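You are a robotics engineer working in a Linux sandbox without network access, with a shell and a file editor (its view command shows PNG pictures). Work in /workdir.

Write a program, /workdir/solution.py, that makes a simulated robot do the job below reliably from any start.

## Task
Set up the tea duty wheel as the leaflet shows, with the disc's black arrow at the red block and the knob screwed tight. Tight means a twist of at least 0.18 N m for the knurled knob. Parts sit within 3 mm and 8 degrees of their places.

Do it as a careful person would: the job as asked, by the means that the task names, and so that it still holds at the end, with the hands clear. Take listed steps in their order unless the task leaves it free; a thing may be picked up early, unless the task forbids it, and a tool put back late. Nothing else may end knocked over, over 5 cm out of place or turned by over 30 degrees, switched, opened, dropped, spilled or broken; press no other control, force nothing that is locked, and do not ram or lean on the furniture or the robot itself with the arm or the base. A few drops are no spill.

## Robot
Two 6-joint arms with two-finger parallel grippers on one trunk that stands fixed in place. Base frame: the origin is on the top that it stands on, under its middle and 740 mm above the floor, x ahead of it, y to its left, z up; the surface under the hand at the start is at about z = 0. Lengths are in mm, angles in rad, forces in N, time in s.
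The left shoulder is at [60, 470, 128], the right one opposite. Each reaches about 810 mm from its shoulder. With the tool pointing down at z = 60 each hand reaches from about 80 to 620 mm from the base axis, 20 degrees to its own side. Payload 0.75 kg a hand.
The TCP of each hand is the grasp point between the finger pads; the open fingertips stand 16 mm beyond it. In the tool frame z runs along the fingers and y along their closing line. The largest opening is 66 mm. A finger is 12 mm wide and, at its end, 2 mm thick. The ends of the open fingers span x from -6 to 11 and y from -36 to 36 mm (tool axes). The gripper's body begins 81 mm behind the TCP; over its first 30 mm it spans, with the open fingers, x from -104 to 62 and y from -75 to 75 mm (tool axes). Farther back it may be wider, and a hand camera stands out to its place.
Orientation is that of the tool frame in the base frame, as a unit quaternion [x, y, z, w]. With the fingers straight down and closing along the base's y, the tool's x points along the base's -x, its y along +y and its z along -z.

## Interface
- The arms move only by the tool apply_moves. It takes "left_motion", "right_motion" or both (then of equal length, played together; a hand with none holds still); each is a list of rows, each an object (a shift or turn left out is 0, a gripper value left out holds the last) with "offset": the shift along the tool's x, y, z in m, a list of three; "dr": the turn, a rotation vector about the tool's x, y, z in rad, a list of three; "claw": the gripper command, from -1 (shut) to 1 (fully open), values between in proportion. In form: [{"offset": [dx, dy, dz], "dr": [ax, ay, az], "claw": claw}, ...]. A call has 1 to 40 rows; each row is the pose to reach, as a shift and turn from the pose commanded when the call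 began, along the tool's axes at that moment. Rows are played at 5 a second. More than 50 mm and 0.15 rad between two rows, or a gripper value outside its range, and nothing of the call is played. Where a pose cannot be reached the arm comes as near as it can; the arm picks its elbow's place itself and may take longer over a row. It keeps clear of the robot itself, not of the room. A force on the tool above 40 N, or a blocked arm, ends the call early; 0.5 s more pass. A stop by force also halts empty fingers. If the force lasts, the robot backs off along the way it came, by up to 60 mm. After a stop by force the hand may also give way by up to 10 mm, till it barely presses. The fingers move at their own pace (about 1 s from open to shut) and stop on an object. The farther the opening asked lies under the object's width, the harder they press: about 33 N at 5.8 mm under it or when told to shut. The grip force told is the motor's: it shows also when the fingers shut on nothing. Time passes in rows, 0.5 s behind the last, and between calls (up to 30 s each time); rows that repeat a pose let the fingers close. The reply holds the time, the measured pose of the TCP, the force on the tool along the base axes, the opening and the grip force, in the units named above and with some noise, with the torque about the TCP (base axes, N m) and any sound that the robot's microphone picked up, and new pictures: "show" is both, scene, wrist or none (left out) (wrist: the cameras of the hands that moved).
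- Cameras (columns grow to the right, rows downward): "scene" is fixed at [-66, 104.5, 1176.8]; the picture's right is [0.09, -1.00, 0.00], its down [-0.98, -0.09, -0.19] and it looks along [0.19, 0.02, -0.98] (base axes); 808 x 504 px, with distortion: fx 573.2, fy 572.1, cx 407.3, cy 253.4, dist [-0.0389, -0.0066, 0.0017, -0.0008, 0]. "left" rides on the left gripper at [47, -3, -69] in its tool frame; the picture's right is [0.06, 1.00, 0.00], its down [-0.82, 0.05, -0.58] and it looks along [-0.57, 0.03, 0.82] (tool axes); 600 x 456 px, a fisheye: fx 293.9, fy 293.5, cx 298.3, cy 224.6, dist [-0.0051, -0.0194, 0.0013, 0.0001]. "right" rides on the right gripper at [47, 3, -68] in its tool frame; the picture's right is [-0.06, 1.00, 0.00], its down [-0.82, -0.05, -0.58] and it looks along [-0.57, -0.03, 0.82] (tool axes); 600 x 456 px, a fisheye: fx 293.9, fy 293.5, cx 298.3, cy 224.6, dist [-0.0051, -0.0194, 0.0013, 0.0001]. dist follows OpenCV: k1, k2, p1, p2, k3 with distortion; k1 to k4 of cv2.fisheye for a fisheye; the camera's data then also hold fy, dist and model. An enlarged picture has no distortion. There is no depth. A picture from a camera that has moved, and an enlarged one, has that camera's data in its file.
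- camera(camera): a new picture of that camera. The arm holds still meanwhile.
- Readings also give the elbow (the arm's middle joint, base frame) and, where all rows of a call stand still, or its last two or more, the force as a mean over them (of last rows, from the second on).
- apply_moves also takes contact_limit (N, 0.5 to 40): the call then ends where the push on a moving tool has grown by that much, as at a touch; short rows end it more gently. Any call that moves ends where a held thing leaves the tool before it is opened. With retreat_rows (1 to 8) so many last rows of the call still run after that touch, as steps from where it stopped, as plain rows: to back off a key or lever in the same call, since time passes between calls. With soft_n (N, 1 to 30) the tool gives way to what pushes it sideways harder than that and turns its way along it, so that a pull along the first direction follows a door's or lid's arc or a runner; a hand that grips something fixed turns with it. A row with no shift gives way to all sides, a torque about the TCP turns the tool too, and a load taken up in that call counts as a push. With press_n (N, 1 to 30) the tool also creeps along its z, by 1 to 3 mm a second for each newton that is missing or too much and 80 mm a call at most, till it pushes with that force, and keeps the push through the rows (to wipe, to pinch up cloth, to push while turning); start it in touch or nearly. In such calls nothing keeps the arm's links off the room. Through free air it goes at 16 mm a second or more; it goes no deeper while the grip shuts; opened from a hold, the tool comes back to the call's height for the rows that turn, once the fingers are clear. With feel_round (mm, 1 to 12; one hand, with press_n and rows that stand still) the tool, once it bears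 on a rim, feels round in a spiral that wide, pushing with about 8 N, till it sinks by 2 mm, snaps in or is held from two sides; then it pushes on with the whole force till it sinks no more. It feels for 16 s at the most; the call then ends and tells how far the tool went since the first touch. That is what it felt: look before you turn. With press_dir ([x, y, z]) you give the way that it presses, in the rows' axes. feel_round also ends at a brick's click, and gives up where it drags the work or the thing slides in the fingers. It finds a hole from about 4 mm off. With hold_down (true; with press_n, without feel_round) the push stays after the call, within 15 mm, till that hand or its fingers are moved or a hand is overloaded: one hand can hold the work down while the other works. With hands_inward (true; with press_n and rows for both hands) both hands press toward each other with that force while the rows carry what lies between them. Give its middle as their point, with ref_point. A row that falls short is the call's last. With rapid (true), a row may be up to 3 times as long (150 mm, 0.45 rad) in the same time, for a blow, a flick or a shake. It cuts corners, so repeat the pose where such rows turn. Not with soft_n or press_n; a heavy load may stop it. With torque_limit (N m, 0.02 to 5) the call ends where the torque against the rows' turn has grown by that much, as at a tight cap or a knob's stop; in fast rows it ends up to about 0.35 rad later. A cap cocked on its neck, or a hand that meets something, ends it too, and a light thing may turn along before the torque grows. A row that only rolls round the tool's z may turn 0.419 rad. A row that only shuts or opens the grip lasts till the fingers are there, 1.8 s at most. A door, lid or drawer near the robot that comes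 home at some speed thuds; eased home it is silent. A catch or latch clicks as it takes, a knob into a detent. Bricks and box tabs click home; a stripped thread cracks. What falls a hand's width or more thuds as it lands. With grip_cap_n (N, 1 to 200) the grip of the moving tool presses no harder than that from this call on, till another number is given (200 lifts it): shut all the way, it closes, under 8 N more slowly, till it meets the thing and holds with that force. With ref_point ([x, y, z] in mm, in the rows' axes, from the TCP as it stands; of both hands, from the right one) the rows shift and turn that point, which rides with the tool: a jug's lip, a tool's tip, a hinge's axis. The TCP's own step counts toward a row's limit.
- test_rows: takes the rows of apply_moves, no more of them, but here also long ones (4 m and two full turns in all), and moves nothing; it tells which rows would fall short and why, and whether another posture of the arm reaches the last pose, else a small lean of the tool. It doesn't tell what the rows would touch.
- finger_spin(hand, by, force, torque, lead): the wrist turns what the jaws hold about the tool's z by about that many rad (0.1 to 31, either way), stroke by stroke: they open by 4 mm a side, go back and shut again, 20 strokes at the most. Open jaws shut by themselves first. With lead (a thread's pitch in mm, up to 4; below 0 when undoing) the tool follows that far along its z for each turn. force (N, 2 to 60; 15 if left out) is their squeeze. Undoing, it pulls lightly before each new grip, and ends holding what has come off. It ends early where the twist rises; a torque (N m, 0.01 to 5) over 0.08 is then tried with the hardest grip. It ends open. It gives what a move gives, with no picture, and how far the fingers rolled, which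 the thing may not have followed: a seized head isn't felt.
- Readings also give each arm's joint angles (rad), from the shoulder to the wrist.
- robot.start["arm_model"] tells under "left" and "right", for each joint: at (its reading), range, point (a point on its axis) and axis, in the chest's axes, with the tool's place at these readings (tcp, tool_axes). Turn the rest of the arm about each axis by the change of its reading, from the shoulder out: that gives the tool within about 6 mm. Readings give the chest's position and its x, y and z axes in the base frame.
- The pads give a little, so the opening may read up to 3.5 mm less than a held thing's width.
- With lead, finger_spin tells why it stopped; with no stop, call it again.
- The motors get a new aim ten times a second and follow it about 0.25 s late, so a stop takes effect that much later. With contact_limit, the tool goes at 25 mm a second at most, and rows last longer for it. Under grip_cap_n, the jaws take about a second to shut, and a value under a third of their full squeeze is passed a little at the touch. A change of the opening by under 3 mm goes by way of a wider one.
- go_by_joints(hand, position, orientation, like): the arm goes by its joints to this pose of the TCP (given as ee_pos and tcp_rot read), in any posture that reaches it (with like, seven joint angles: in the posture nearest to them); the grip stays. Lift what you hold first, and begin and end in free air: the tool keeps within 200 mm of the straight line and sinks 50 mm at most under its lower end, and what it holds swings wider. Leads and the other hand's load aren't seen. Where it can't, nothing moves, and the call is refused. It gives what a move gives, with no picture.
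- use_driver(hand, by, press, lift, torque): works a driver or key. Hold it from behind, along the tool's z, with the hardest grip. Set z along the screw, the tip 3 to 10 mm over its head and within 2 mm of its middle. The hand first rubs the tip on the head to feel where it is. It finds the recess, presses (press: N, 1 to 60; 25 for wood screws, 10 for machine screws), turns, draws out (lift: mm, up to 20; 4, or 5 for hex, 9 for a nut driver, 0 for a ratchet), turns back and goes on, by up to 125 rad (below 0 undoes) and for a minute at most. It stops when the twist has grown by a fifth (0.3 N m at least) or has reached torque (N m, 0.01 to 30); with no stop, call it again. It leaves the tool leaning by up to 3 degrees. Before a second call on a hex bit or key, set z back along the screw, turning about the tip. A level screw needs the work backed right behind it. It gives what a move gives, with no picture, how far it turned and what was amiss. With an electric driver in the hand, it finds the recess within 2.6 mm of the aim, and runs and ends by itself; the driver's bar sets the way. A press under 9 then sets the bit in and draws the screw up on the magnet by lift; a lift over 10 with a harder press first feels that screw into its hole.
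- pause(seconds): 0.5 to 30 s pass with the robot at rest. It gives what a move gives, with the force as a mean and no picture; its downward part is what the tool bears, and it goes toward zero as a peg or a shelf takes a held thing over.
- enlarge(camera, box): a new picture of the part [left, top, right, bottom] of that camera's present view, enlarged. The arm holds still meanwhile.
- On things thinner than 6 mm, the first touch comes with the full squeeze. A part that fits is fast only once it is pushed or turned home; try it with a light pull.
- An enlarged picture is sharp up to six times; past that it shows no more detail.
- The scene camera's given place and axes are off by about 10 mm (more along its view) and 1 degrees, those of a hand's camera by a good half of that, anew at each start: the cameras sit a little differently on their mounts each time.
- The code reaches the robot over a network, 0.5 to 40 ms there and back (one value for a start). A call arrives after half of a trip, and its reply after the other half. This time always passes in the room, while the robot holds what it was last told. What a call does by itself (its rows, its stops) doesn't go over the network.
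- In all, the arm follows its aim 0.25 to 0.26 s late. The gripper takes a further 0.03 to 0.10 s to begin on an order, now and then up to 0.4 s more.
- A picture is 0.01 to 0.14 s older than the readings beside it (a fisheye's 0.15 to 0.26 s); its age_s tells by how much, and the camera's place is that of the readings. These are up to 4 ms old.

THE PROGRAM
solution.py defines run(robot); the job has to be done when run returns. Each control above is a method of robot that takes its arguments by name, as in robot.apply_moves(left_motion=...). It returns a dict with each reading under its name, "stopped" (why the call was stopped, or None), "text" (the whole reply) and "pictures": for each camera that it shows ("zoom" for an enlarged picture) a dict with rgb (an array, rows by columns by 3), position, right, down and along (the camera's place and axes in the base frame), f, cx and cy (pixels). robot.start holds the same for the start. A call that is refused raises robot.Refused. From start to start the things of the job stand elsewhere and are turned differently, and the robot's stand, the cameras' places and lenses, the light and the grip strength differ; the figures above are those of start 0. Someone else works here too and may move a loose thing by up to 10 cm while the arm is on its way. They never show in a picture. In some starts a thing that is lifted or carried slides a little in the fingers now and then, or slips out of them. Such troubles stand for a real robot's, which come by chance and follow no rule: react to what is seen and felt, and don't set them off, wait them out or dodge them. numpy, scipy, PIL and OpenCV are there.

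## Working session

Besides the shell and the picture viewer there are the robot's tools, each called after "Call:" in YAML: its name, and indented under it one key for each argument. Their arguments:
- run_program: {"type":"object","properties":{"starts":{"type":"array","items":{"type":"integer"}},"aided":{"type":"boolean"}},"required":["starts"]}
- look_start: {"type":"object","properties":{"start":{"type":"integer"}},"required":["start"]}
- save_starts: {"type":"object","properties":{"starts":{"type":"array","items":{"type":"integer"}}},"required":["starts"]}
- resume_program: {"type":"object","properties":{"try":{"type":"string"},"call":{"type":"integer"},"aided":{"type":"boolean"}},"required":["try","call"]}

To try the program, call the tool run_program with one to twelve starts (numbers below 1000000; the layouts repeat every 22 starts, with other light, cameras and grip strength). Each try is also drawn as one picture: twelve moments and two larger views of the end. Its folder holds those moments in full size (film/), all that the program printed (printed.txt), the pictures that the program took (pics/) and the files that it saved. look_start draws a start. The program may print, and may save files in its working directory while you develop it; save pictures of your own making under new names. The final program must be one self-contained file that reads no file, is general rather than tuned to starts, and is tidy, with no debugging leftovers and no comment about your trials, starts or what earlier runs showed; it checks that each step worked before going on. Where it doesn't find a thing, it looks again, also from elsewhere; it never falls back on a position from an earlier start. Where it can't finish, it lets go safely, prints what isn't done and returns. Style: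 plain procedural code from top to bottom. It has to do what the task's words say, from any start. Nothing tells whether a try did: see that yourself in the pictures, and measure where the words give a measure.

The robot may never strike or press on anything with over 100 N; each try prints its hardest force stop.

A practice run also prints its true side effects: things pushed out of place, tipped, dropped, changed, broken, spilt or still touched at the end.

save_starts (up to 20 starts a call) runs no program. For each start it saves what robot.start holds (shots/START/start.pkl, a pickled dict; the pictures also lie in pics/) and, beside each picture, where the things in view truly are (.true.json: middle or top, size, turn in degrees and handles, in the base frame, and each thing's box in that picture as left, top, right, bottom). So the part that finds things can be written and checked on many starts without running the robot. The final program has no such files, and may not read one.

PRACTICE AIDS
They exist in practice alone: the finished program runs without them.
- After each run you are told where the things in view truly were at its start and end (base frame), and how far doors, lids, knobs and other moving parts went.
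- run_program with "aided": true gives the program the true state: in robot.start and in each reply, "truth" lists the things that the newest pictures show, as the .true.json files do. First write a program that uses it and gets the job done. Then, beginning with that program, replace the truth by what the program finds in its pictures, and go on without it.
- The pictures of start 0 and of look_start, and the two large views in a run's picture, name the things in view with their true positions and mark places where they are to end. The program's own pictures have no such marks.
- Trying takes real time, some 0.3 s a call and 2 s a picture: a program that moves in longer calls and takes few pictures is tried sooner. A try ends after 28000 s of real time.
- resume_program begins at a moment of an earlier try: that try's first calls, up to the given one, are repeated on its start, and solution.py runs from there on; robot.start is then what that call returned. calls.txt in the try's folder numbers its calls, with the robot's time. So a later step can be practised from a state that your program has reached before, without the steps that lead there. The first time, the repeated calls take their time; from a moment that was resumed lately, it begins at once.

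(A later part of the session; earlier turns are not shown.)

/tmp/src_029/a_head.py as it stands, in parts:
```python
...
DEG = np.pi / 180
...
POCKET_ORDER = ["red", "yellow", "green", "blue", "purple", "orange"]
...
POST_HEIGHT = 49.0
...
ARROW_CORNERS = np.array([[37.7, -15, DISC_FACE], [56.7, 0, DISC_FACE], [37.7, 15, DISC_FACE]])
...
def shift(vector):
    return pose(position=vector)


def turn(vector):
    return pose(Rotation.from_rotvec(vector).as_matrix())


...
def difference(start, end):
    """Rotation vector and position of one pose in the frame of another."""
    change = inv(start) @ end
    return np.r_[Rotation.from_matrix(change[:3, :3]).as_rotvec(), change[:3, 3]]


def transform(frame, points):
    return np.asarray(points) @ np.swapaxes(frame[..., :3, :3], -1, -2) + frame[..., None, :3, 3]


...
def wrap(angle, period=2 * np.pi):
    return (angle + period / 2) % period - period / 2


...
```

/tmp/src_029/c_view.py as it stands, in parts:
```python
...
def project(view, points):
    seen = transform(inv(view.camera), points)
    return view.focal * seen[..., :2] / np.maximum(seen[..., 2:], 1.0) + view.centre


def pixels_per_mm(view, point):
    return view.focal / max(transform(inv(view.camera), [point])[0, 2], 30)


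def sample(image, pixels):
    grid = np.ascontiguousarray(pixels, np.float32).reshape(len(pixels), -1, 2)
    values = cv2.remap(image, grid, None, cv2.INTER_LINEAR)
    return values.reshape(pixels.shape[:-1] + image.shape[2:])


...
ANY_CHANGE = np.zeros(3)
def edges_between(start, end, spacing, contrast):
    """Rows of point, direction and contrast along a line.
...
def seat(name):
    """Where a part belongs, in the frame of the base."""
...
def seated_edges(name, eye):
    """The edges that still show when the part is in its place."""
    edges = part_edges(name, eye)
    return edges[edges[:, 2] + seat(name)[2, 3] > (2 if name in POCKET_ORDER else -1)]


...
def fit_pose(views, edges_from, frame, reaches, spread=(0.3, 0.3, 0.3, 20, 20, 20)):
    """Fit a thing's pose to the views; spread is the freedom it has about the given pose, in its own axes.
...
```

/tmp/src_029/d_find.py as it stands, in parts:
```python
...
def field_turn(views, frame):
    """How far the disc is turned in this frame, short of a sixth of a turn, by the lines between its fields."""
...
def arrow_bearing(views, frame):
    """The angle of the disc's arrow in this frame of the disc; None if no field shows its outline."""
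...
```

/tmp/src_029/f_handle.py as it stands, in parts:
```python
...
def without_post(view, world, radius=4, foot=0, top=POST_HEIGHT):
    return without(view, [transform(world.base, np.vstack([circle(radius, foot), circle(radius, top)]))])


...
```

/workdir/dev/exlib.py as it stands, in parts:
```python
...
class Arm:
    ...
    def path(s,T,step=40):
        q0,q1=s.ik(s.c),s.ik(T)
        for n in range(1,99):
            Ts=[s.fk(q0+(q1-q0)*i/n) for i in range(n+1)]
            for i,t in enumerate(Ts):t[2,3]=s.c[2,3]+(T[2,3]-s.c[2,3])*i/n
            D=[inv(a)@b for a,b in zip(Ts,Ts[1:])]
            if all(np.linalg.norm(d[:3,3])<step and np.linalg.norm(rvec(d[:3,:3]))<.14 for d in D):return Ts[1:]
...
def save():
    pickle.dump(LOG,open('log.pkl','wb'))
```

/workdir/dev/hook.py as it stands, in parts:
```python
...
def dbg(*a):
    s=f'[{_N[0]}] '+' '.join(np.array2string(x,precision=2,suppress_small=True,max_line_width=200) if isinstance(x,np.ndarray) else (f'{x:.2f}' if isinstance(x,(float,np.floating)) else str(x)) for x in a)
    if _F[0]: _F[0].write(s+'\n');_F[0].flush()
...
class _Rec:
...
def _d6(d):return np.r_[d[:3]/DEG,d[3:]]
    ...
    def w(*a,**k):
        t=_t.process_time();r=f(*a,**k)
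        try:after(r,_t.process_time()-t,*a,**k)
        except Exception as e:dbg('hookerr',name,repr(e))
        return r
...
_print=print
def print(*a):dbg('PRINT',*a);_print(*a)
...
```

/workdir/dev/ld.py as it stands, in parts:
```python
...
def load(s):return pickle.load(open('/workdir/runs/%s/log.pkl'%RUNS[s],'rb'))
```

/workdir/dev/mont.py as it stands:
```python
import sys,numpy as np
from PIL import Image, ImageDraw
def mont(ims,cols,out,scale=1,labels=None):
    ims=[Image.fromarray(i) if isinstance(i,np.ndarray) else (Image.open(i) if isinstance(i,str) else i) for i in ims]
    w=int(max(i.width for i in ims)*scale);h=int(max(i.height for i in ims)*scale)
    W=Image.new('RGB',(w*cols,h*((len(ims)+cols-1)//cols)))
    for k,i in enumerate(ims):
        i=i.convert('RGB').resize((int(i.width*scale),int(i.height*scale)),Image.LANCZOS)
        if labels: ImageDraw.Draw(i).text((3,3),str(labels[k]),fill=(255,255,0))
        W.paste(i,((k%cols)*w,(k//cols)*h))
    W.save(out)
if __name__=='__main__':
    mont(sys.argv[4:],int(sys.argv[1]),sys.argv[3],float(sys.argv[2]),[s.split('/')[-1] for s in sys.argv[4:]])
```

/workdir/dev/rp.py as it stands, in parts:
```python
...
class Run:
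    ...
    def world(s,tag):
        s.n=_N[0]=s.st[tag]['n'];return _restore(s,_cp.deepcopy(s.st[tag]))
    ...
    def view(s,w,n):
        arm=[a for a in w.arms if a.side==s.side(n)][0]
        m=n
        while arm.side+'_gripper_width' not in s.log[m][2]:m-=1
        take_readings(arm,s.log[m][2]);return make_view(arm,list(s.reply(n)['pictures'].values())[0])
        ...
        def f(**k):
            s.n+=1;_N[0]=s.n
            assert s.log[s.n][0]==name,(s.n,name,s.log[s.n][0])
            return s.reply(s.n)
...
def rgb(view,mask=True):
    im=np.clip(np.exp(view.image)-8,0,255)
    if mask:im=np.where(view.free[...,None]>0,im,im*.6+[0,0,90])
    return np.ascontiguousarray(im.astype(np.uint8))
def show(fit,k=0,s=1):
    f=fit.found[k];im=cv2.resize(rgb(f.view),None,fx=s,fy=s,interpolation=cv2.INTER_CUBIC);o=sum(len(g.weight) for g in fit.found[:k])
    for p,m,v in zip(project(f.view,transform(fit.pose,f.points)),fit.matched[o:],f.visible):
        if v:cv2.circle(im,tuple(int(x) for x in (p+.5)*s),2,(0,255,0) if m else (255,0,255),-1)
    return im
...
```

View /workdir/runs/029_start115/film.png

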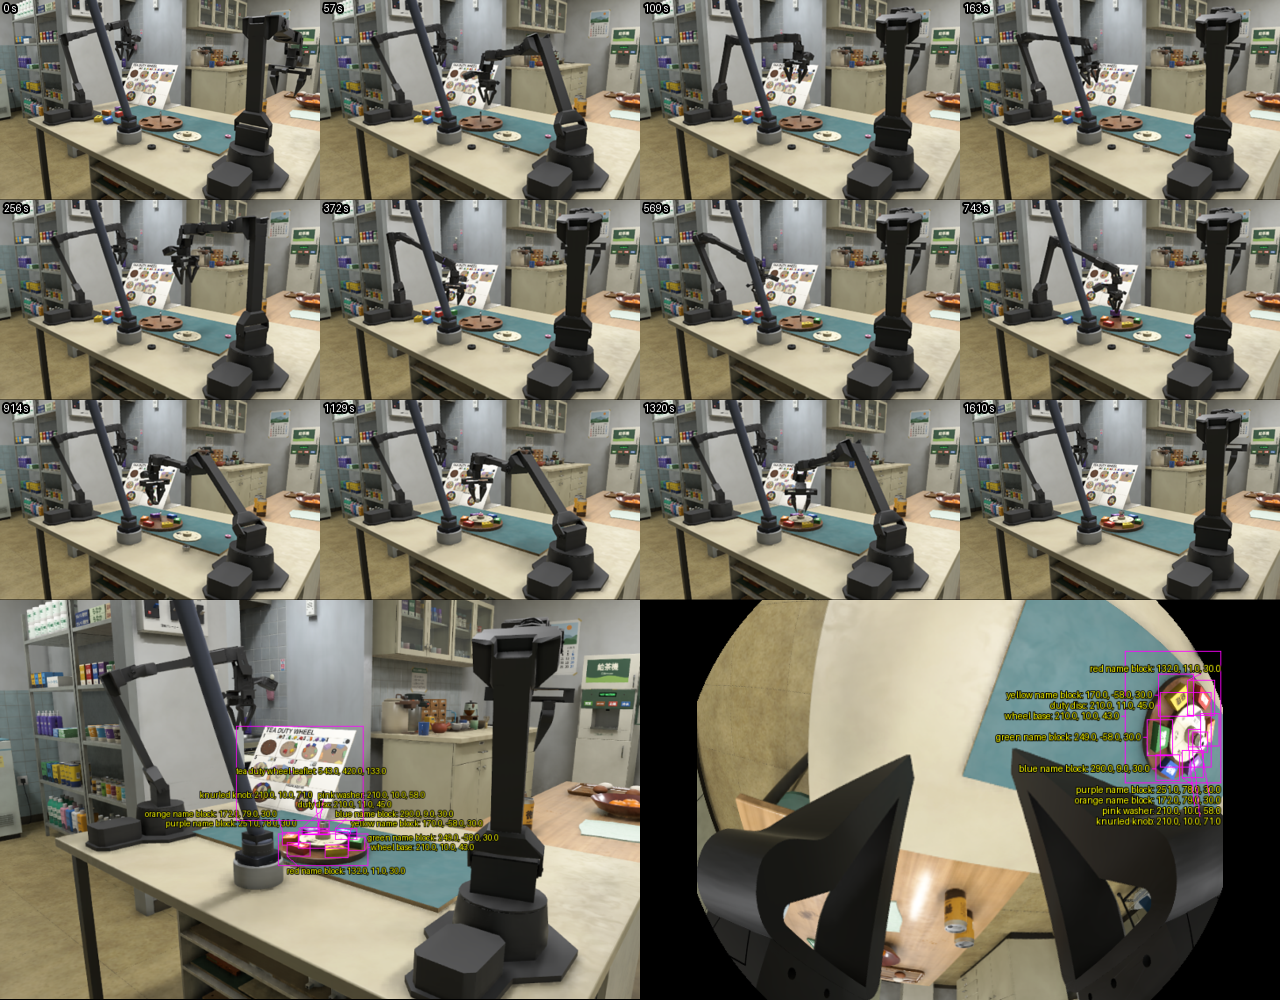

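```bash
cd /workdir; f(){ awk -v a=$2 -v b=$3 '{n=substr($1,2)+0; if(n>=a&&n<=b)print}' runs/029_start$1/dbg.txt | cut -c1-150; }; f 110 833 900; echo; f 115 1012 1042
```

```text
[833]   base [215.56  16.32  25.58] 179.89 0.04 share 0.82 102
[836]   touch [ 0.13  0.3   0.25  0.48 -0.08 -2.73]
[837]   roll 4.00 False q 1.40 [215.23  16.5   81.54] 25.00 twist 0.05 [22.0, [0.15, 0.01, 0.05], [-1.6, -5.5, 2.3]] []
[838]   touch [ 0.12  0.11  0.12  0.   -0.2   3.48]
[840]   roll -4.00 False q -2.59 [216.04  17.52  85.54] 36.90 twist 0.02 [0.0, [0.06, -0.04, 0.02], [-2.4, -6.1, -1.1]] []
[843]   base [215.49  16.45  25.69] 179.84 0.03 share 0.85 107
[846]   touch [ 0.23  0.34 -0.26  0.22 -0.08 -4.03]
[847] STOPPED apply_moves stopped in row 7 (right hand): the torque grew by the amount asked; the commanded pose is now the measured one
[847]   roll 4.00 True q -1.93 [217.66  16.79  85.08] 24.10 twist -0.04 [22.0, [-0.03, -0.05, -0.04], [-1.3, -4.2, 0.3]] []
[848]   roll 0.10 False q -1.86 [217.66  16.59  85.07] 24.10 twist 0.19 [22.4, [0.17, -0.05, 0.19], [-0.6, -0.7, 0.3]] []
[849]   roll 0.10 False q -1.76 [218.27  16.19  85.07] 24.20 twist 0.17 [22.3, [0.23, -0.07, 0.17], [-0.8, -5.3, 0.0]] []
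[850]   roll 0.10 False q -1.65 [219.28  15.2   85.06] 24.10 twist 0.13 [22.2, [0.25, -0.08, 0.13], [-0.6, -4.9, 0.5]] []
[851]   roll 0.10 False q -1.57 [219.48  14.8   85.06] 24.10 twist 0.28 [21.9, [0.09, -0.2, 0.28], [-0.1, -5.2, -0.2]] []
[852]   roll 0.10 False q -1.44 [220.19  13.89  85.16] 23.40 twist 0.13 [22.3, [-0.31, 0.05, 0.13], [0.8, 2.3, 7.7]] []
[853]   roll 0.10 False q -1.36 [221.11  12.89  84.95] 23.00 twist 0.23 [22.4, [-0.08, -0.02, 0.23], [-0.6, -5.1, 1.0]] []
[854]   roll 0.10 False q -1.26 [221.92  11.99  84.92] 22.60 twist 0.19 [22.1, [-0.05, -0.06, 0.19], [-0.4, -5.4, 1.5]] []
[855]   touch [ 0.22 -0.07  0.03  0.56  1.46 -0.82]
[857]   roll -1.34 False q -2.59 [227.97   9.59  89.1 ] 35.10 twist -0.17 [0.7, [-0.08, -0.02, -0.17], [4.3, 10.2, -4.6]] []
[860] hunt_base 0.81 114 [210.16   9.31  25.45] -179.88 0.71
[860]   base [210.16   9.31  25.45] -179.88 0.18 share 0.81 114
[863]   touch [ 0.28  0.23 -0.    0.02 -0.   -3.92]
[864]   roll 0.10 False q -2.50 [207.75   6.82  87.17] 24.20 twist -0.01 [22.1, [-0.14, 0.18, -0.01], [1.2, 6.7, 0.1]] []
[865]   roll 0.10 False q -2.42 [207.15   6.72  87.37] 24.10 twist 0.15 [21.8, [0.15, 0.0, 0.15], [0.5, -1.9, -2.0]] []
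[866]   roll 0.10 False q -2.33 [206.94   6.92  87.38] 24.30 twist 0.27 [22.3, [0.06, 0.0, 0.27], [0.3, 1.6, 0.3]] []
[867]   roll 0.10 False q -2.22 [206.54   7.01  87.29] 24.80 twist 0.20 [22.0, [0.02, 0.08, 0.2], [0.9, 2.6, 0.5]] []
[868]   roll 0.10 False q -2.12 [205.43   7.21  87.39] 25.00 twist 0.15 [21.6, [0.0, 0.0, 0.15], [0.9, 3.4, -1.0]] []
[869]   roll 0.10 False q -2.01 [204.12   7.61  87.58] 25.00 twist 0.14 [21.9, [0.13, 0.0, 0.14], [-0.9, -1.6, 0.4]] []
[870]   roll 0.10 False q -1.90 [203.11   8.11  87.58] 24.40 twist -0.02 [21.5, [-0.14, 0.02, -0.02], [1.7, 7.5, 0.2]] []
[871]   touch [-0.    0.11  0.23 -0.07 -0.06 -3.64]
[873]   roll -0.71 False q -2.61 [202.8    7.91  85.5 ] 36.40 twist 0.01 [0.1, [-0.2, 0.03, 0.01], [3.3, 9.3, 0.8]] []
[876]   base [210.03   9.    25.62] -179.79 0.05 share 0.85 110
[879]   touch [ 0.11  0.04  0.11 -0.01  0.   -3.91]
[880]   roll 0.10 False q -2.49 [208.36   7.11  81.41] 24.30 twist -0.06 [22.1, [0.05, -0.03, -0.06], [-0.9, -3.5, 4.2]] []
[881]   roll 0.10 False q -2.41 [208.66   7.81  80.73] 24.10 twist 0.10 [22.2, [-0.23, -0.04, 0.1], [1.2, 3.8, 9.6]] []
[882]   roll 0.10 False q -2.33 [208.65   7.91  80.26] 24.20 twist 0.28 [21.8, [0.02, -0.13, 0.28], [0.9, 1.7, 6.6]] []
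[883]   roll 0.10 False q -2.22 [207.65   7.5   80.44] 24.70 twist 0.24 [21.6, [-0.14, 0.0, 0.24], [1.4, 2.3, 5.9]] []
[884]   roll 0.10 False q -2.11 [207.24   7.71  80.24] 25.00 twist 0.17 [22.3, [-0.03, 0.04, 0.17], [1.0, -0.7, 5.4]] []
[885]   roll 0.10 False q -2.01 [207.34   8.11  79.64] 25.00 twist 0.13 [21.9, [-0.2, -0.1, 0.13], [1.0, 2.1, 6.6]] []
[886]   roll 0.10 False q -1.91 [206.34   8.4   79.45] 24.70 twist 0.06 [21.9, [-0.01, 0.06, 0.06], [-0.6, 0.5, 3.8]] []
[887]   touch [-0.56 -0.25  0.23 -0.43  0.81  4.01]
[889] SCREWED True

[1012]   base [216.09  21.15  25.67] 179.65 0.15 share 0.85 110
[1015]   touch [-0.04  0.11  0.    0.07 -0.07 -3.98]
[1016] STOPPED apply_moves stopped in row 7 (right hand): the torque grew by the amount asked; the commanded pose is now the measured one
[1016]   roll 4.00 True q -1.92 [218.87  21.73  81.65] 24.10 twist -0.12 [21.5, [0.18, -0.04, -0.11], [-0.5, -2.3, -1.9]] []
[1017]   roll 0.10 False q -1.86 [218.66  21.64  81.67] 24.10 twist 0.14 [20.8, [0.1, -0.11, 0.15], [-0.3, -3.1, -3.3]] []
[1018]   roll 0.10 False q -1.76 [219.46  21.22  81.63] 24.10 twist 0.13 [21.1, [0.02, -0.11, 0.13], [-0.7, -1.3, 0.3]] []
[1019]   roll 0.10 False q -1.66 [220.45  20.53  81.73] 23.70 twist 0.16 [21.3, [0.27, -0.11, 0.18], [-1.0, -5.5, -3.9]] []
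[1020]   roll 0.10 False q -1.58 [220.54  20.12  81.61] 23.70 twist 0.29 [21.1, [-0.27, -0.01, 0.27], [0.5, 1.5, 4.4]] []
[1021]   roll 0.10 False q -1.46 [221.12  19.03  81.53] 22.90 twist 0.19 [20.3, [-0.24, 0.01, 0.18], [1.4, 1.0, 4.9]] []
[1022]   roll 0.10 False q -1.36 [221.89  17.93  81.11] 22.20 twist 0.18 [21.4, [-0.13, -0.07, 0.17], [0.1, -3.8, 2.4]] []
[1023]   roll 0.10 False q -1.26 [222.46  16.84  81.42] 21.80 twist 0.20 [21.3, [0.19, -0.21, 0.22], [-2.0, -12.4, -0.8]] []
[1024]   touch [-0.1  -0.09 -1.31  0.4  -0.09  2.62]
[1026]   roll -1.32 False q -2.58 [226.14  19.74  85.05] 34.00 twist -0.15 [1.7, [-0.05, -0.09, -0.15], [4.0, 9.4, -3.4]] []
[1029]   base [213.08  17.39  25.53] -179.67 0.12 share 0.87 110
[1032]   touch [ 0.1   0.04  0.15  0.07 -0.05 -4.01]
[1033]   roll 0.10 False q -2.51 [211.1   16.11  92.03] 24.40 twist 0.02 [20.8, [-0.17, 0.03, 0.01], [2.5, 7.9, 1.1]] []
[1034]   roll 0.10 False q -2.41 [211.1   16.2   92.12] 24.10 twist 0.03 [21.2, [-0.2, 0.04, 0.02], [3.2, 8.9, 0.0]] []
[1035]   roll 0.10 False q -2.33 [211.42  16.6   92.52] 24.10 twist 0.22 [21.2, [-0.05, -0.12, 0.21], [3.4, 9.2, -0.1]] []
[1036]   roll 0.10 False q -2.24 [211.5   16.19  92.8 ] 24.10 twist 0.27 [21.4, [0.16, -0.07, 0.28], [1.7, 3.3, -1.6]] []
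[1037]   roll 0.10 False q -2.14 [212.41  15.9   92.61] 24.40 twist 0.30 [21.1, [-0.14, -0.03, 0.29], [3.6, 9.9, 1.3]] []
[1038]   roll 0.10 False q -2.03 [213.2   15.68  92.87] 24.80 twist 0.16 [21.0, [-0.1, -0.04, 0.15], [3.1, 7.9, -0.2]] []
[1039]   roll 0.10 False q -1.91 [214.7   15.18  92.77] 24.10 twist 0.08 [20.9, [-0.14, -0.05, 0.07], [3.8, 8.2, 0.1]] []
[1040] STOPPED apply_moves stopped in row 6 (right hand): the held thing left the tool; the commanded pose is now the measured one
[1040] PRINT knob: the right arm stopped: stopped in row 6 (right hand): the held thing left the tool; the commanded pose is now the measured one
```

```bash
cd /workdir; for d in runs/029*; do echo "$d: $(awk '/roll 0.10/{printf "%s%s/%s", (p? " ":" | "), $(NF>0? i_tw($0):0), ""; p=1; next} {p=0} function i_tw(s,  k){for(k=1;k<=NF;k++) if($k=="twist") return k+1}' $d/dbg.txt | tr -d '/')"; done
```

```text
runs/029_start110:  | 0.19 0.17 0.13 0.28 0.13 0.23 0.19 | -0.01 0.15 0.27 0.20 0.15 0.14 -0.02 | -0.06 0.10 0.28 0.24 0.17 0.13 0.06
runs/029_start112:  | 0.16 0.07 0.15 0.21 0.27 0.38 | 0.34 | 0.31 0.42
runs/029_start113:  | 0.15 0.21 0.24 0.21 0.22 0.04 0.12 | 0.14 0.06 0.10 0.24 0.23 0.24 0.21 | 0.15 0.10 0.08 0.30 0.43
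runs/029_start115:  | 0.14 0.13 0.16 0.29 0.19 0.18 0.20 | 0.02 0.03 0.22 0.27 0.30 0.16 0.08 | 0.23 0.23 0.04 0.11 0.13 0.21 0.39 | 0.14 0.12 0.04 0.25 0.22 0.20 0.18 | 0.08 0.05 -0.04 0.15 0.24 0.21 0.11
runs/029_start117:  | 0.28 0.20 0.12 0.35 | -0.04 0.20 0.35 | -0.03 0.11 0.36
runs/029_start118:  | 0.12 0.12 0.09 0.15 0.24 0.28 0.31 | 0.28 0.25 0.22 0.08 0.08 0.23 0.41 | 0.48
runs/029_start119:  | 0.14 0.01 0.14 0.18 0.21 0.27 0.29 | 0.27 0.41 | 0.28 0.43
runs/029_start123:  | 0.23 0.29 0.37 | 0.32 0.21 0.19 -0.07 | 0.30 0.42 | 0.13 0.38 | 0.18 0.40
runs/029_start125:  | 0.17 0.19 0.24 0.31 0.21 0.15 0.19 | 0.09 0.22 0.39 | 0.09 0.20 0.44
runs/029_start126:  | 0.16 -0.04 0.09 0.21 0.22 0.32 0.27 | 0.08 0.06 0.21 0.32 0.45 | 0.16 0.12 -0.04 0.20 0.45
runs/029_start127:  | 0.12 0.17 0.22 0.26 0.24 0.36 | 0.16 0.09 0.03 0.17 0.28 0.23 0.17 | 0.13 0.06 0.02 0.09 0.29 0.23 0.18
runs/029_start128:  | 0.27 0.38 | 0.20 0.20 0.06 0.17 0.29 0.42 | 0.27 0.21 0.19 0.10 0.21 0.37
```

```bash
cd /workdir; f(){ awk -v a=$2 -v b=$3 '{n=substr($1,2)+0; if(n>=a&&n<=b)print}' runs/029_start$1/dbg.txt | cut -c1-${4:-150}; }; f 115 154 238 260; f 115 268 403 260; echo; grep -E "inspect disc" runs/029_start126/dbg.txt; for d in runs/029*; do echo $d $(grep -c "survey " $d/dbg.txt) $(grep -c "fit_part" $d/dbg.txt) $(grep -c picked $d/dbg.txt) $(grep -c inspect $d/dbg.txt); done; cat > /tmp/snd.py <<'E'
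import pickle,glob,collections
for d in sorted(glob.glob('/workdir/runs/029*')):
    D=pickle.load(open(d+'/log.pkl','rb'));c=[]
    for i,(n,k,r) in enumerate(D['log']):
        for l in r['text'].split('\n'):
            if any(w in l for w in('sound','heard','crack','thud','click')):c.append((i+1,l[:60]))
    print(d[-3:],c)
E
./py /tmp/snd.py
```

```text
[154] survey 13.46 {'disc': [(164, -166)], 'red': [(176, 284)], 'yellow': [(70, 322), (-156, 406), (-152, -392), (-168, -234)], 'green': [(246, 328), (286, 332)], 'blue': [(86, 246), (50, 264)], 'purple': [(270, 408)], 'orange': [(150, 358), (272, -34), (144, 
[154] CHECKPOINT survey
[154] INSTALLED first look True 43.07
[154] CHECKPOINT first look
[165] fit_part green 0.14 42 [250.68 301.4   42.13] near [246. 328.  20.] tilt 110.66 6.81
[217] survey 13.85 {'disc': [(164, -165)], 'red': [(176, 284)], 'yellow': [(70, 322), (-154, 406), (-152, -392), (-166, -234)], 'green': [(248, 250), (284, 268)], 'blue': [(86, 246), (50, 264)], 'purple': [(270, 408)], 'orange': [(150, 358), (276, -30)], 'wash
[228] fit_part green 0.88 304 [248.52 250.14  23.36] near [248. 250.  20.] tilt 0.30 1.48
[230] plan left green cost 0.15 w 30 holdtilt 0.00 tooltilt 0.30 rest None 0.62
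[234]   refit green 1.00 147 [ 0.05 -0.05  0.18 -0.53 -0.03 -1.58]
[236]   touch [-0.12  0.09  0.1  -0.02 -0.11 -0.95]
[238] picked 28.90
[268]   base [216.1   22.47  26.21] 179.98 0.06 share 1.00 202
[268] inspect green [ 0.17 -2.33  0.11  0.34 -0.23 -0.65] share 0.82 191
[268] INSTALLED green True 26.99
[268] CHECKPOINT green
[278] fit_part yellow 0.76 270 [ 71.96 320.6   12.74] near [ 70. 322.  20.] tilt 0.20 1.43
[395] plan left yellow cost 3.25 w 30 holdtilt 54.00 tooltilt 54.00 rest [280. 160.  10.] 19.05
[399]   refit yellow 0.93 137 [-0.03  1.17 -0.5  -0.2   0.31  0.21]
[401]   touch [ 0.07  0.12 -0.24 -0.33 -0.33 -0.59]
[403] picked 28.90

[561] inspect disc [-0.08  0.37 -0.29  0.54 -0.29 -0.09] share 0.38 108
[674] inspect disc None share 0.55 148
[699] inspect disc None share 0.54 144
[724] inspect disc [ 0.28 -0.3   0.2   0.09 -0.97  0.31] share 0.49 132
[880] inspect disc [ 0.54 -0.23 -2.47  0.08 -0.83 -0.16] share 0.47 128
runs/029_start110 1 14 12 13
runs/029_start112 1 11 10 13
runs/029_start113 1 11 11 13
runs/029_start115 2 13 11 15
runs/029_start117 1 11 11 15
runs/029_start118 2 13 11 13
runs/029_start119 1 11 11 13
runs/029_start123 1 11 11 15
runs/029_start125 3 12 10 14
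runs/029_start126 1 11 10 17
runs/029_start127 1 10 10 13
runs/029_start128 2 12 10 13
110 []
112 []
113 []
115 []
117 []
118 []
119 []
123 []
125 []
126 []
127 []
128 []
```

```bash
cd /workdir; cat > /tmp/a1.py <<'E'
exec(open('/workdir/dev/rp.py').read())
_F[0]=None
R=Run('029_start126');w=R.world('knob_put')
_print([(n,R.log[n][0]) for n in R.pics if 650<n<730])
ims=[]
for n in R.pics:
    if 662<n<726 and R.log[n][0]=='enlarge':
        v=R.view(w,n);fr=w.base@seat('disc')
        if pixels_per_mm(v,fr[:3,3])<5:
            ims.append(rgb(v))
_print(len(ims))
Image.fromarray(np.vstack([np.hstack(ims[i:i+3]+[ims[0]*0]*(3-len(ims[i:i+3]))) for i in range(0,len(ims),3)])).resize((1500,1000)).save('/tmp/m.png')
E
./py /tmp/a1.py
```

```text
[(654, 'enlarge'), (656, 'camera'), (660, 'enlarge'), (662, 'camera'), (666, 'enlarge'), (668, 'camera'), (672, 'enlarge'), (674, 'camera'), (679, 'enlarge'), (681, 'camera'), (685, 'enlarge'), (687, 'camera'), (691, 'enlarge'), (693, 'camera'), (697, 'enlarge'), (699, 'camera'), (704, 'enlarge'), (706, 'camera'), (710, 'enlarge'), (712, 'camera'), (716, 'enlarge'), (718, 'camera'), (722, 'enlarge'), (724, 'camera')]
10
```

View /tmp/m.png

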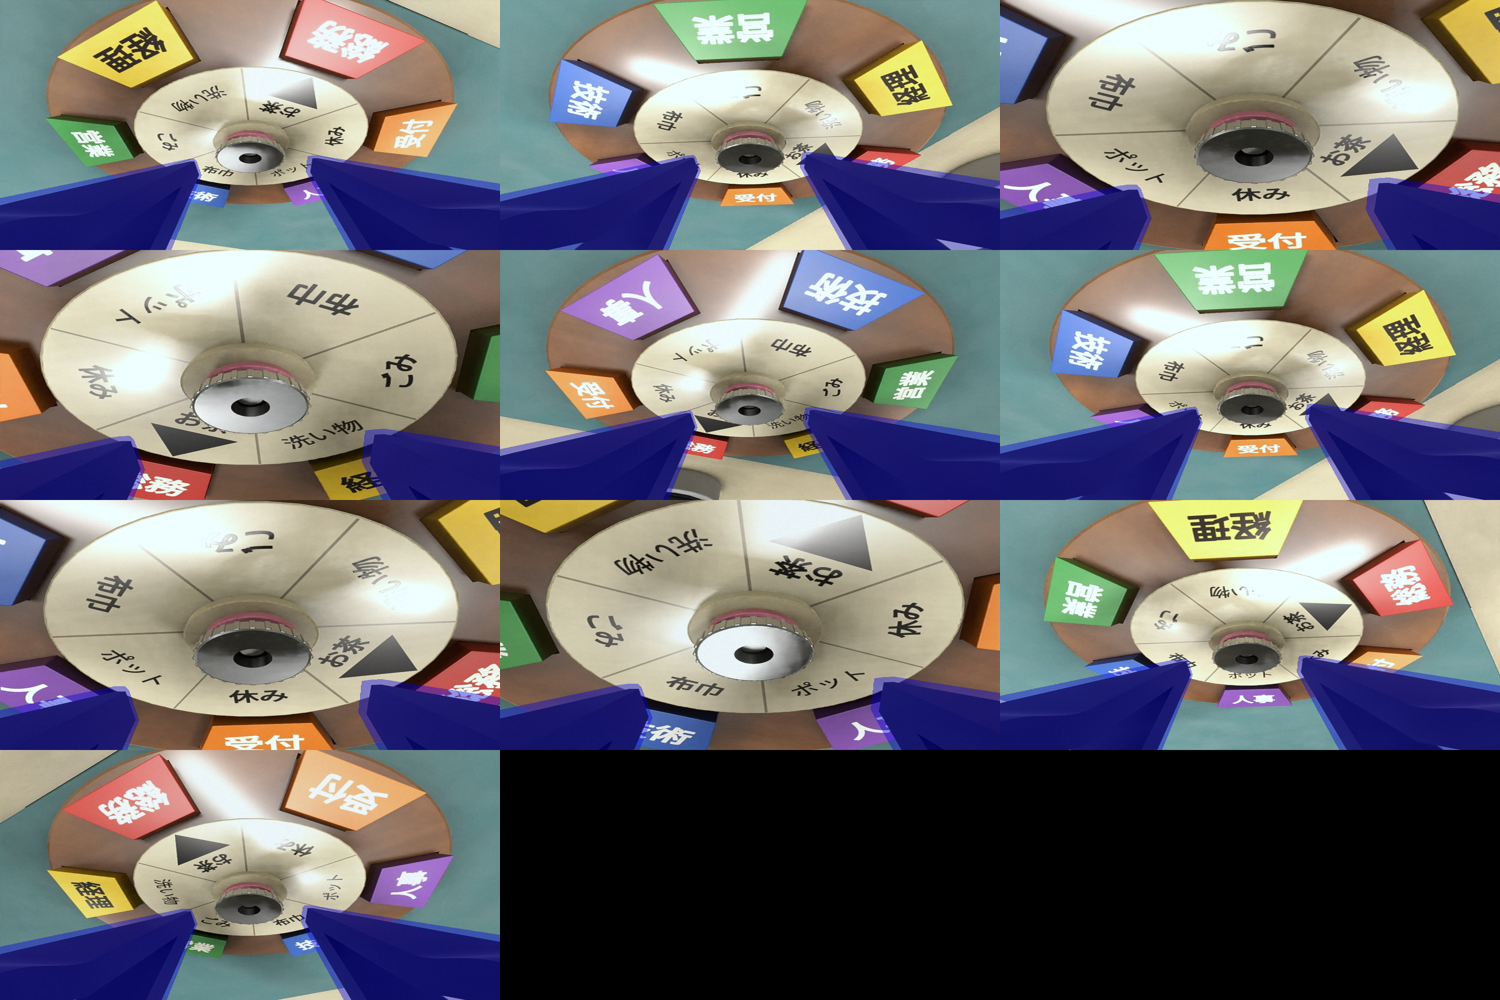

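```bash
cd /workdir; cat > /tmp/a2.py <<'E'
exec(open('/workdir/dev/rp.py').read())
_F[0]=None
R=Run('029_start126');w=R.world('knob_put')
arm=w.active
for pair in [(666,672),(691,697),(716,722)]:
    views=[R.view(w,n) for n in pair]
    views=[without_post(view, w, 13, seat("washer")[2, 3] - 4, POST_HEIGHT + 13) for view in views]
    views = [SimpleNamespace(**{**vars(view), "camera": inv(w.base) @ view.camera}) for view in views]
    name='disc'
    fits = [fit_pose(views, lambda eye: seated_edges(name, eye), shift(Z * height) @ seat(name), (3, 2, 1.4, 1, 0.7)) for height in (0, 4, 8)]
    fit = max(fits, key=lambda fit: fit.score);frame=fit.pose
    _print([ (round(f.share,2),f.count) for f in fits], _d6(difference(seat(name),frame)), field_turn(views,frame)/DEG)
    bearings = field_turn(views, frame) + np.arange(6) * 60 * DEG
    edges = np.vstack([edges_between(ARROW_CORNERS[k - 1], ARROW_CORNERS[k], 1.5, ANY_CHANGE)[2:-2] for k in range(3)])
    inward = 1.3 * np.cross(Z, edges[:, 3:6])
    for view in views:
        o=[]
        for field in range(6):
            sides = project(view, transform(frame @ turn(Z * bearings[field]), [edges[:, :3] - inward, edges[:, :3] + inward]))
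            outer, inner = sample(view.image, sides).mean(2)[:, (sample(view.free, sides) > 0).all(0)]
            o.append((len(inner),round(float(np.quantile(outer - inner, 0.3)),2) if len(inner) else None))
        _print(o,len(edges))
    Image.fromarray(np.hstack([show(fit,0),show(fit,1)])).save(f'/tmp/m{pair[0]}.png')
E
./py /tmp/a2.py
```

```text
[(np.float64(0.65), np.int64(177)), (np.float64(0.66), np.int64(180)), (np.float64(0.5), np.int64(134))] [ 0.86  0.2   8.16  0.42 -0.41  0.62] -8.0
[(40, 0.06), (40, -0.02), (40, -0.01), (23, -0.01), (22, -0.06), (40, -0.01)] 40
[(14, 0.79), (40, -0.05), (40, -0.01), (40, 0.01), (14, -0.02), (21, -0.0)] 40
[(np.float64(0.41), np.int64(113)), (np.float64(0.42), np.int64(115)), (np.float64(0.44), np.int64(119))] [-0.12 -5.03  1.08  0.14 -0.03  4.98] 0.0
[(34, -0.01), (27, -0.26), (40, 0.0), (40, -0.01), (40, -0.01), (40, -0.01)] 40
[(12, 0.04), (40, -0.03), (40, -0.01), (40, -0.0), (15, -0.03), (27, -0.02)] 40
[(np.float64(0.7), np.int64(193)), (np.float64(0.73), np.int64(201)), (np.float64(0.47), np.int64(128))] [ 0.51 -0.26  9.16  0.09 -0.58  0.55] -9.0
[(40, 0.68), (40, -0.03), (40, -0.02), (27, 0.01), (24, 0.01), (20, -0.02)] 40
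[(40, 0.66), (40, -0.0), (28, 0.01), (19, 0.0), (40, -0.0), (40, -0.02)] 40
```

View /tmp/m691.png

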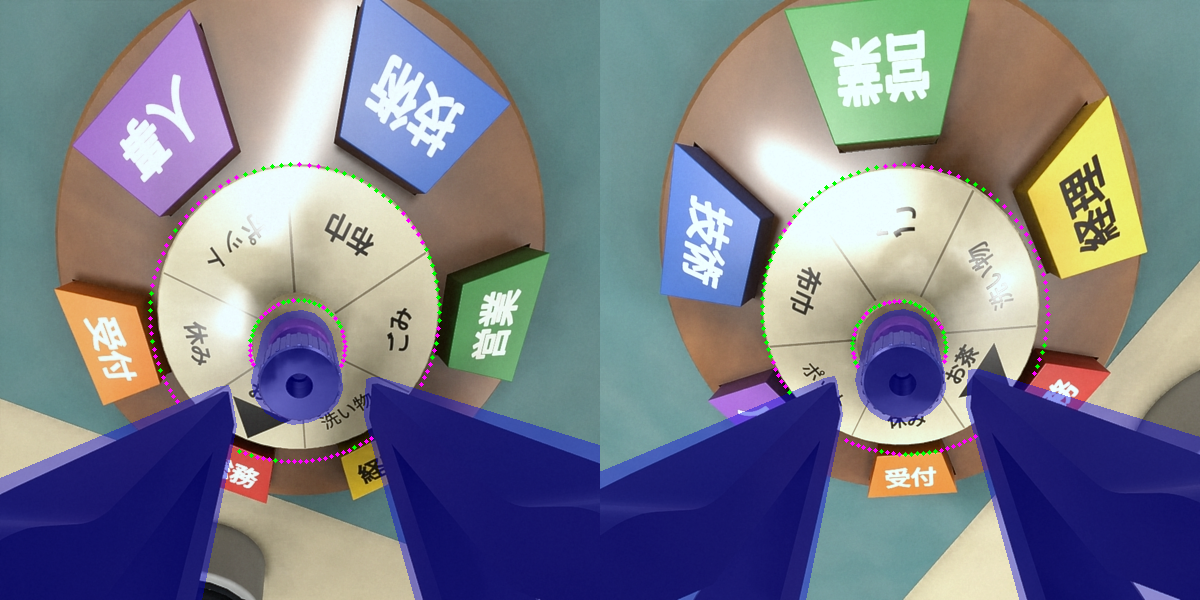

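```bash
cd /workdir; f(){ awk -v a=$2 -v b=$3 '{n=substr($1,2)+0; if(n>=a&&n<=b)print}' runs/029_start$1/dbg.txt | cut -c1-${4:-150}; }; f 126 648 724; cat >> /tmp/a2.py <<'E'
views=[R.view(w,n) for n in (691,697)]
views=[without_post(view, w, 13, seat("washer")[2, 3] - 4, POST_HEIGHT + 13) for view in views]
views = [SimpleNamespace(**{**vars(view), "camera": inv(w.base) @ view.camera}) for view in views]
_print(w.base[:3,3])
fit=fit_pose(views, lambda eye: seated_edges(name, eye), seat(name), (1,),(1e-4,)*6)
fit2=fit_pose(views, lambda eye: seated_edges(name, eye), seat(name), (3, 2, 1.4, 1, 0.7))
_print(_d6(difference(seat(name),fit2.pose)))
Image.fromarray(np.vstack([np.hstack([show(f,0),show(f,1)]) for f in (fit,fit2)])).save(f'/tmp/m.png')
E
./py /tmp/a2.py | tail -2
```

```text
[648]   roll 2.41 False q 2.60 [221.46  24.24  89.2 ] 25.00 twist 0.04 [32.8, [-0.06, 0.01, 0.04], [-0.1, -0.7, 6.7]] []
[650] released
[650] CHECKPOINT knob_put
[656]   base [221.47  24.21  25.66] -179.41 0.08 share 0.85 159
[662]   base [221.54  23.79  25.32] -179.37 0.03 share 0.95 172
[662] inspect knob [ 0.49 -0.61  0.    0.36  0.    8.35] share 0.77 138
[668]   base [221.86  23.79  25.45] -179.36 0.02 share 0.95 156
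[674]   base [221.86  23.7   25.79] -179.31 0.12 share 0.89 140
[674] inspect disc None share 0.55 148
[674] PRINT knob: the arrow cannot be made out
[681]   base [221.85  23.93  25.56] -179.34 0.07 share 0.88 165
[687]   base [221.94  23.74  25.36] -179.39 0.10 share 0.83 154
[687] inspect knob [-0.21  3.91  0.   -0.12  0.15  8.62] share 0.78 140
[693]   base [222.19  23.72  25.5 ] -179.45 0.11 share 0.85 142
[699]   base [221.99  23.77  25.79] -179.31 0.08 share 0.93 150
[699] inspect disc None share 0.54 144
[699] PRINT knob: the arrow cannot be made out
[706]   base [221.77  23.95  25.51] -179.32 0.11 share 0.90 171
[712]   base [221.55  23.43  25.51] -179.43 0.02 share 0.97 180
[712] inspect knob [-0.32  0.19  0.    0.48 -0.2   8.44] share 0.94 169
[718]   base [221.77  23.55  25.67] -179.46 0.08 share 0.82 132
[724]   base [221.73  23.79  25.33] -179.34 0.04 share 0.81 133
[724] inspect disc [ 0.28 -0.3   0.2   0.09 -0.97  0.31] share 0.49 132
[221.69  24.14  25.52]
[ 1.68  2.39  2.67 -0.26  0.21  3.25]
```

View /tmp/m.png

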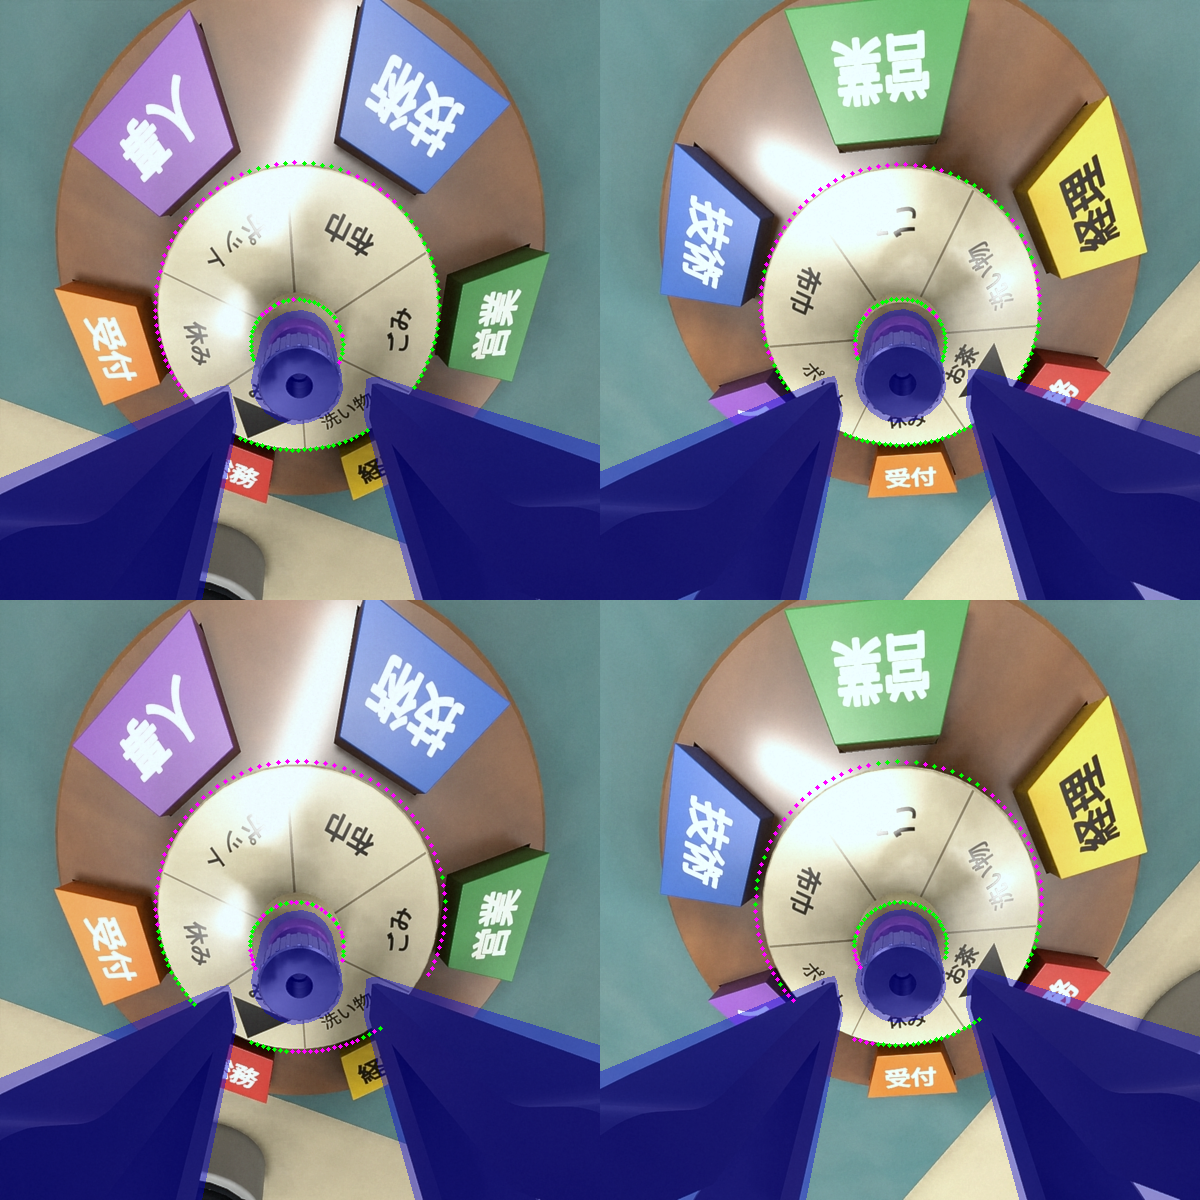

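```bash
cd /workdir; cat > dev/insp.py <<'E'
exec(open('/workdir/dev/rp.py').read())
_F[0]=None
import re,multiprocessing as mp
def cases(d):
    R=Run(d);w=R.world('survey');L=open(R.dir+'/dbg.txt').read().split('\n');out=[];B=[]
    for l in L:
        m=re.match(r'\[(\d+)\]\s+base \[(.*?)\] (\S+)',l)
        if m:B.append((np.array(m[2].split(),float),float(m[3])*DEG))
        m=re.match(r'\[(\d+)\] inspect (\w+)',l)
        if not m:continue
        n,name=int(m[1]),m[2];P=[p for p in R.pics if p<=n and R.log[p][0]=='enlarge'][-2:]
        w.base=shift((B[-1][0]+B[-2][0])/2)@turn(Z*(B[-1][1]+wrap(B[-2][1]-B[-1][1])/2))
        views=[R.view(w,p) for p in P]
        if name == "disc":
            views = [without_post(view, w, 13, seat("washer")[2, 3] - 4, POST_HEIGHT + 13) for view in views]
        elif name != "knob":
            views = [without_post(view, w) for view in views]
        views = [SimpleNamespace(**{**vars(view), "camera": inv(w.base) @ view.camera}) for view in views]
        res=[]
        for H,reach,spread in [((0,4,8),(3,2,1.4,1,.7),(.3,.3,.3,20,20,20)),((0,4,8),(3,2,1.4,1,.7),(.3,.3,.3 if name in POCKET_ORDER else .001,20,20,20)),((0,3,6,9),(2,1.4,1,.7),(.3,.3,.3 if name in POCKET_ORDER else .001,20,20,20)),((0,3,6,9),(1.4,1,.7),(.1,.1,.1 if name in POCKET_ORDER else .001,20,20,20))]:
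            fit=max([fit_pose(views, lambda eye: seated_edges(name, eye), shift(Z * h) @ seat(name), reach,spread) for h in H],key=lambda f:f.score)
            e=difference(seat(name),fit.pose)
            if name=='disc':
                b=arrow_bearing(views,fit.pose);e[2]=np.nan if b is None else wrap(e[2]+b)
            res.append(np.r_[_d6(e),fit.share])
        out.append((d,n,name,np.array(res)))
    return out
if __name__=='__main__':
    D=[os.path.basename(d) for d in sorted(glob.glob('/workdir/runs/029*'))]
    out=sum(mp.Pool(8).map(cases,D),[]);pickle.dump(out,open('/tmp/insp.pkl','wb'))
    for grp in [POCKET_ORDER,['spacer'],['disc'],['washer'],['knob']]:
        A=np.array([o[3] for o in out if o[2] in grp]);_print(grp[0],len(A))
        for v in range(A.shape[1]):
            a=A[:,v];_print('  tilt rms %.2f max %.1f | xy max %.2f | z rms %.2f min %.1f max %.1f | share min %.2f mean %.2f | nan %d'%(np.sqrt((a[:,:2]**2).sum(1).mean()),norm(a[:,:2],axis=1).max(),norm(a[:,3:5],axis=1).max(),np.sqrt((a[:,5]**2).mean()),a[:,5].min(),a[:,5].max(),a[:,6].min(),a[:,6].mean(),np.isnan(a[:,2]).sum()))
E
nproc; time ./py dev/insp.py
```

```text
2
red 72
  tilt rms 2.33 max 6.0 | xy max 1.53 | z rms 0.98 min -2.5 max 2.2 | share min 0.68 mean 0.83 | nan 0
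  tilt rms 2.33 max 6.0 | xy max 1.53 | z rms 0.98 min -2.5 max 2.2 | share min 0.68 mean 0.83 | nan 0
  tilt rms 2.59 max 6.4 | xy max 1.92 | z rms 1.02 min -2.1 max 2.8 | share min 0.59 mean 0.83 | nan 0
  tilt rms 2.37 max 6.0 | xy max 1.43 | z rms 0.96 min -2.1 max 2.2 | share min 0.65 mean 0.83 | nan 0
spacer 12
  tilt rms 2.21 max 3.1 | xy max 0.75 | z rms 0.88 min 0.1 max 1.4 | share min 0.81 mean 0.94 | nan 0
  tilt rms 2.10 max 3.6 | xy max 0.79 | z rms 0.62 min -0.1 max 1.0 | share min 0.83 mean 0.90 | nan 0
  tilt rms 1.89 max 3.8 | xy max 0.76 | z rms 0.60 min -0.1 max 1.0 | share min 0.79 mean 0.88 | nan 0
  tilt rms 1.88 max 3.4 | xy max 0.70 | z rms 0.65 min -0.1 max 1.0 | share min 0.84 mean 0.90 | nan 0
disc 41
  tilt rms 1.04 max 5.5 | xy max 1.22 | z rms 1.07 min -1.0 max 6.0 | share min 0.56 mean 0.75 | nan 1
  tilt rms 0.73 max 1.8 | xy max 1.41 | z rms 0.90 min -1.5 max -0.3 | share min 0.61 mean 0.74 | nan 0
  tilt rms 0.68 max 1.7 | xy max 1.40 | z rms 0.91 min -1.4 max -0.3 | share min 0.61 mean 0.74 | nan 0
  tilt rms 0.65 max 1.5 | xy max 1.07 | z rms 0.90 min -1.5 max -0.2 | share min 0.59 mean 0.73 | nan 0
washer 13
  tilt rms 4.22 max 8.1 | xy max 0.68 | z rms 0.88 min -0.1 max 1.4 | share min 0.81 mean 0.91 | nan 0
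  tilt rms 4.38 max 8.8 | xy max 0.69 | z rms 0.64 min -0.2 max 1.1 | share min 0.81 mean 0.88 | nan 0
  tilt rms 4.36 max 8.8 | xy max 0.70 | z rms 0.64 min -0.4 max 1.1 | share min 0.81 mean 0.89 | nan 0
  tilt rms 2.74 max 6.1 | xy max 0.71 | z rms 0.62 min -0.2 max 1.1 | share min 0.80 mean 0.89 | nan 0
knob 29
  tilt rms 1.94 max 4.1 | xy max 1.21 | z rms 5.95 min 0.3 max 8.8 | share min 0.69 mean 0.88 | nan 0
  tilt rms 2.56 max 5.8 | xy max 1.17 | z rms 6.02 min 0.3 max 9.0 | share min 0.71 mean 0.86 | nan 0
  tilt rms 2.33 max 5.8 | xy max 1.03 | z rms 6.01 min 0.3 max 8.8 | share min 0.71 mean 0.87 | nan 0
  tilt rms 1.84 max 4.5 | xy max 1.00 | z rms 6.00 min 0.3 max 9.0 | share min 0.71 mean 0.87 | nan 0
real	1m18.403s
user	2m29.655s
sys	0m2.499s
```

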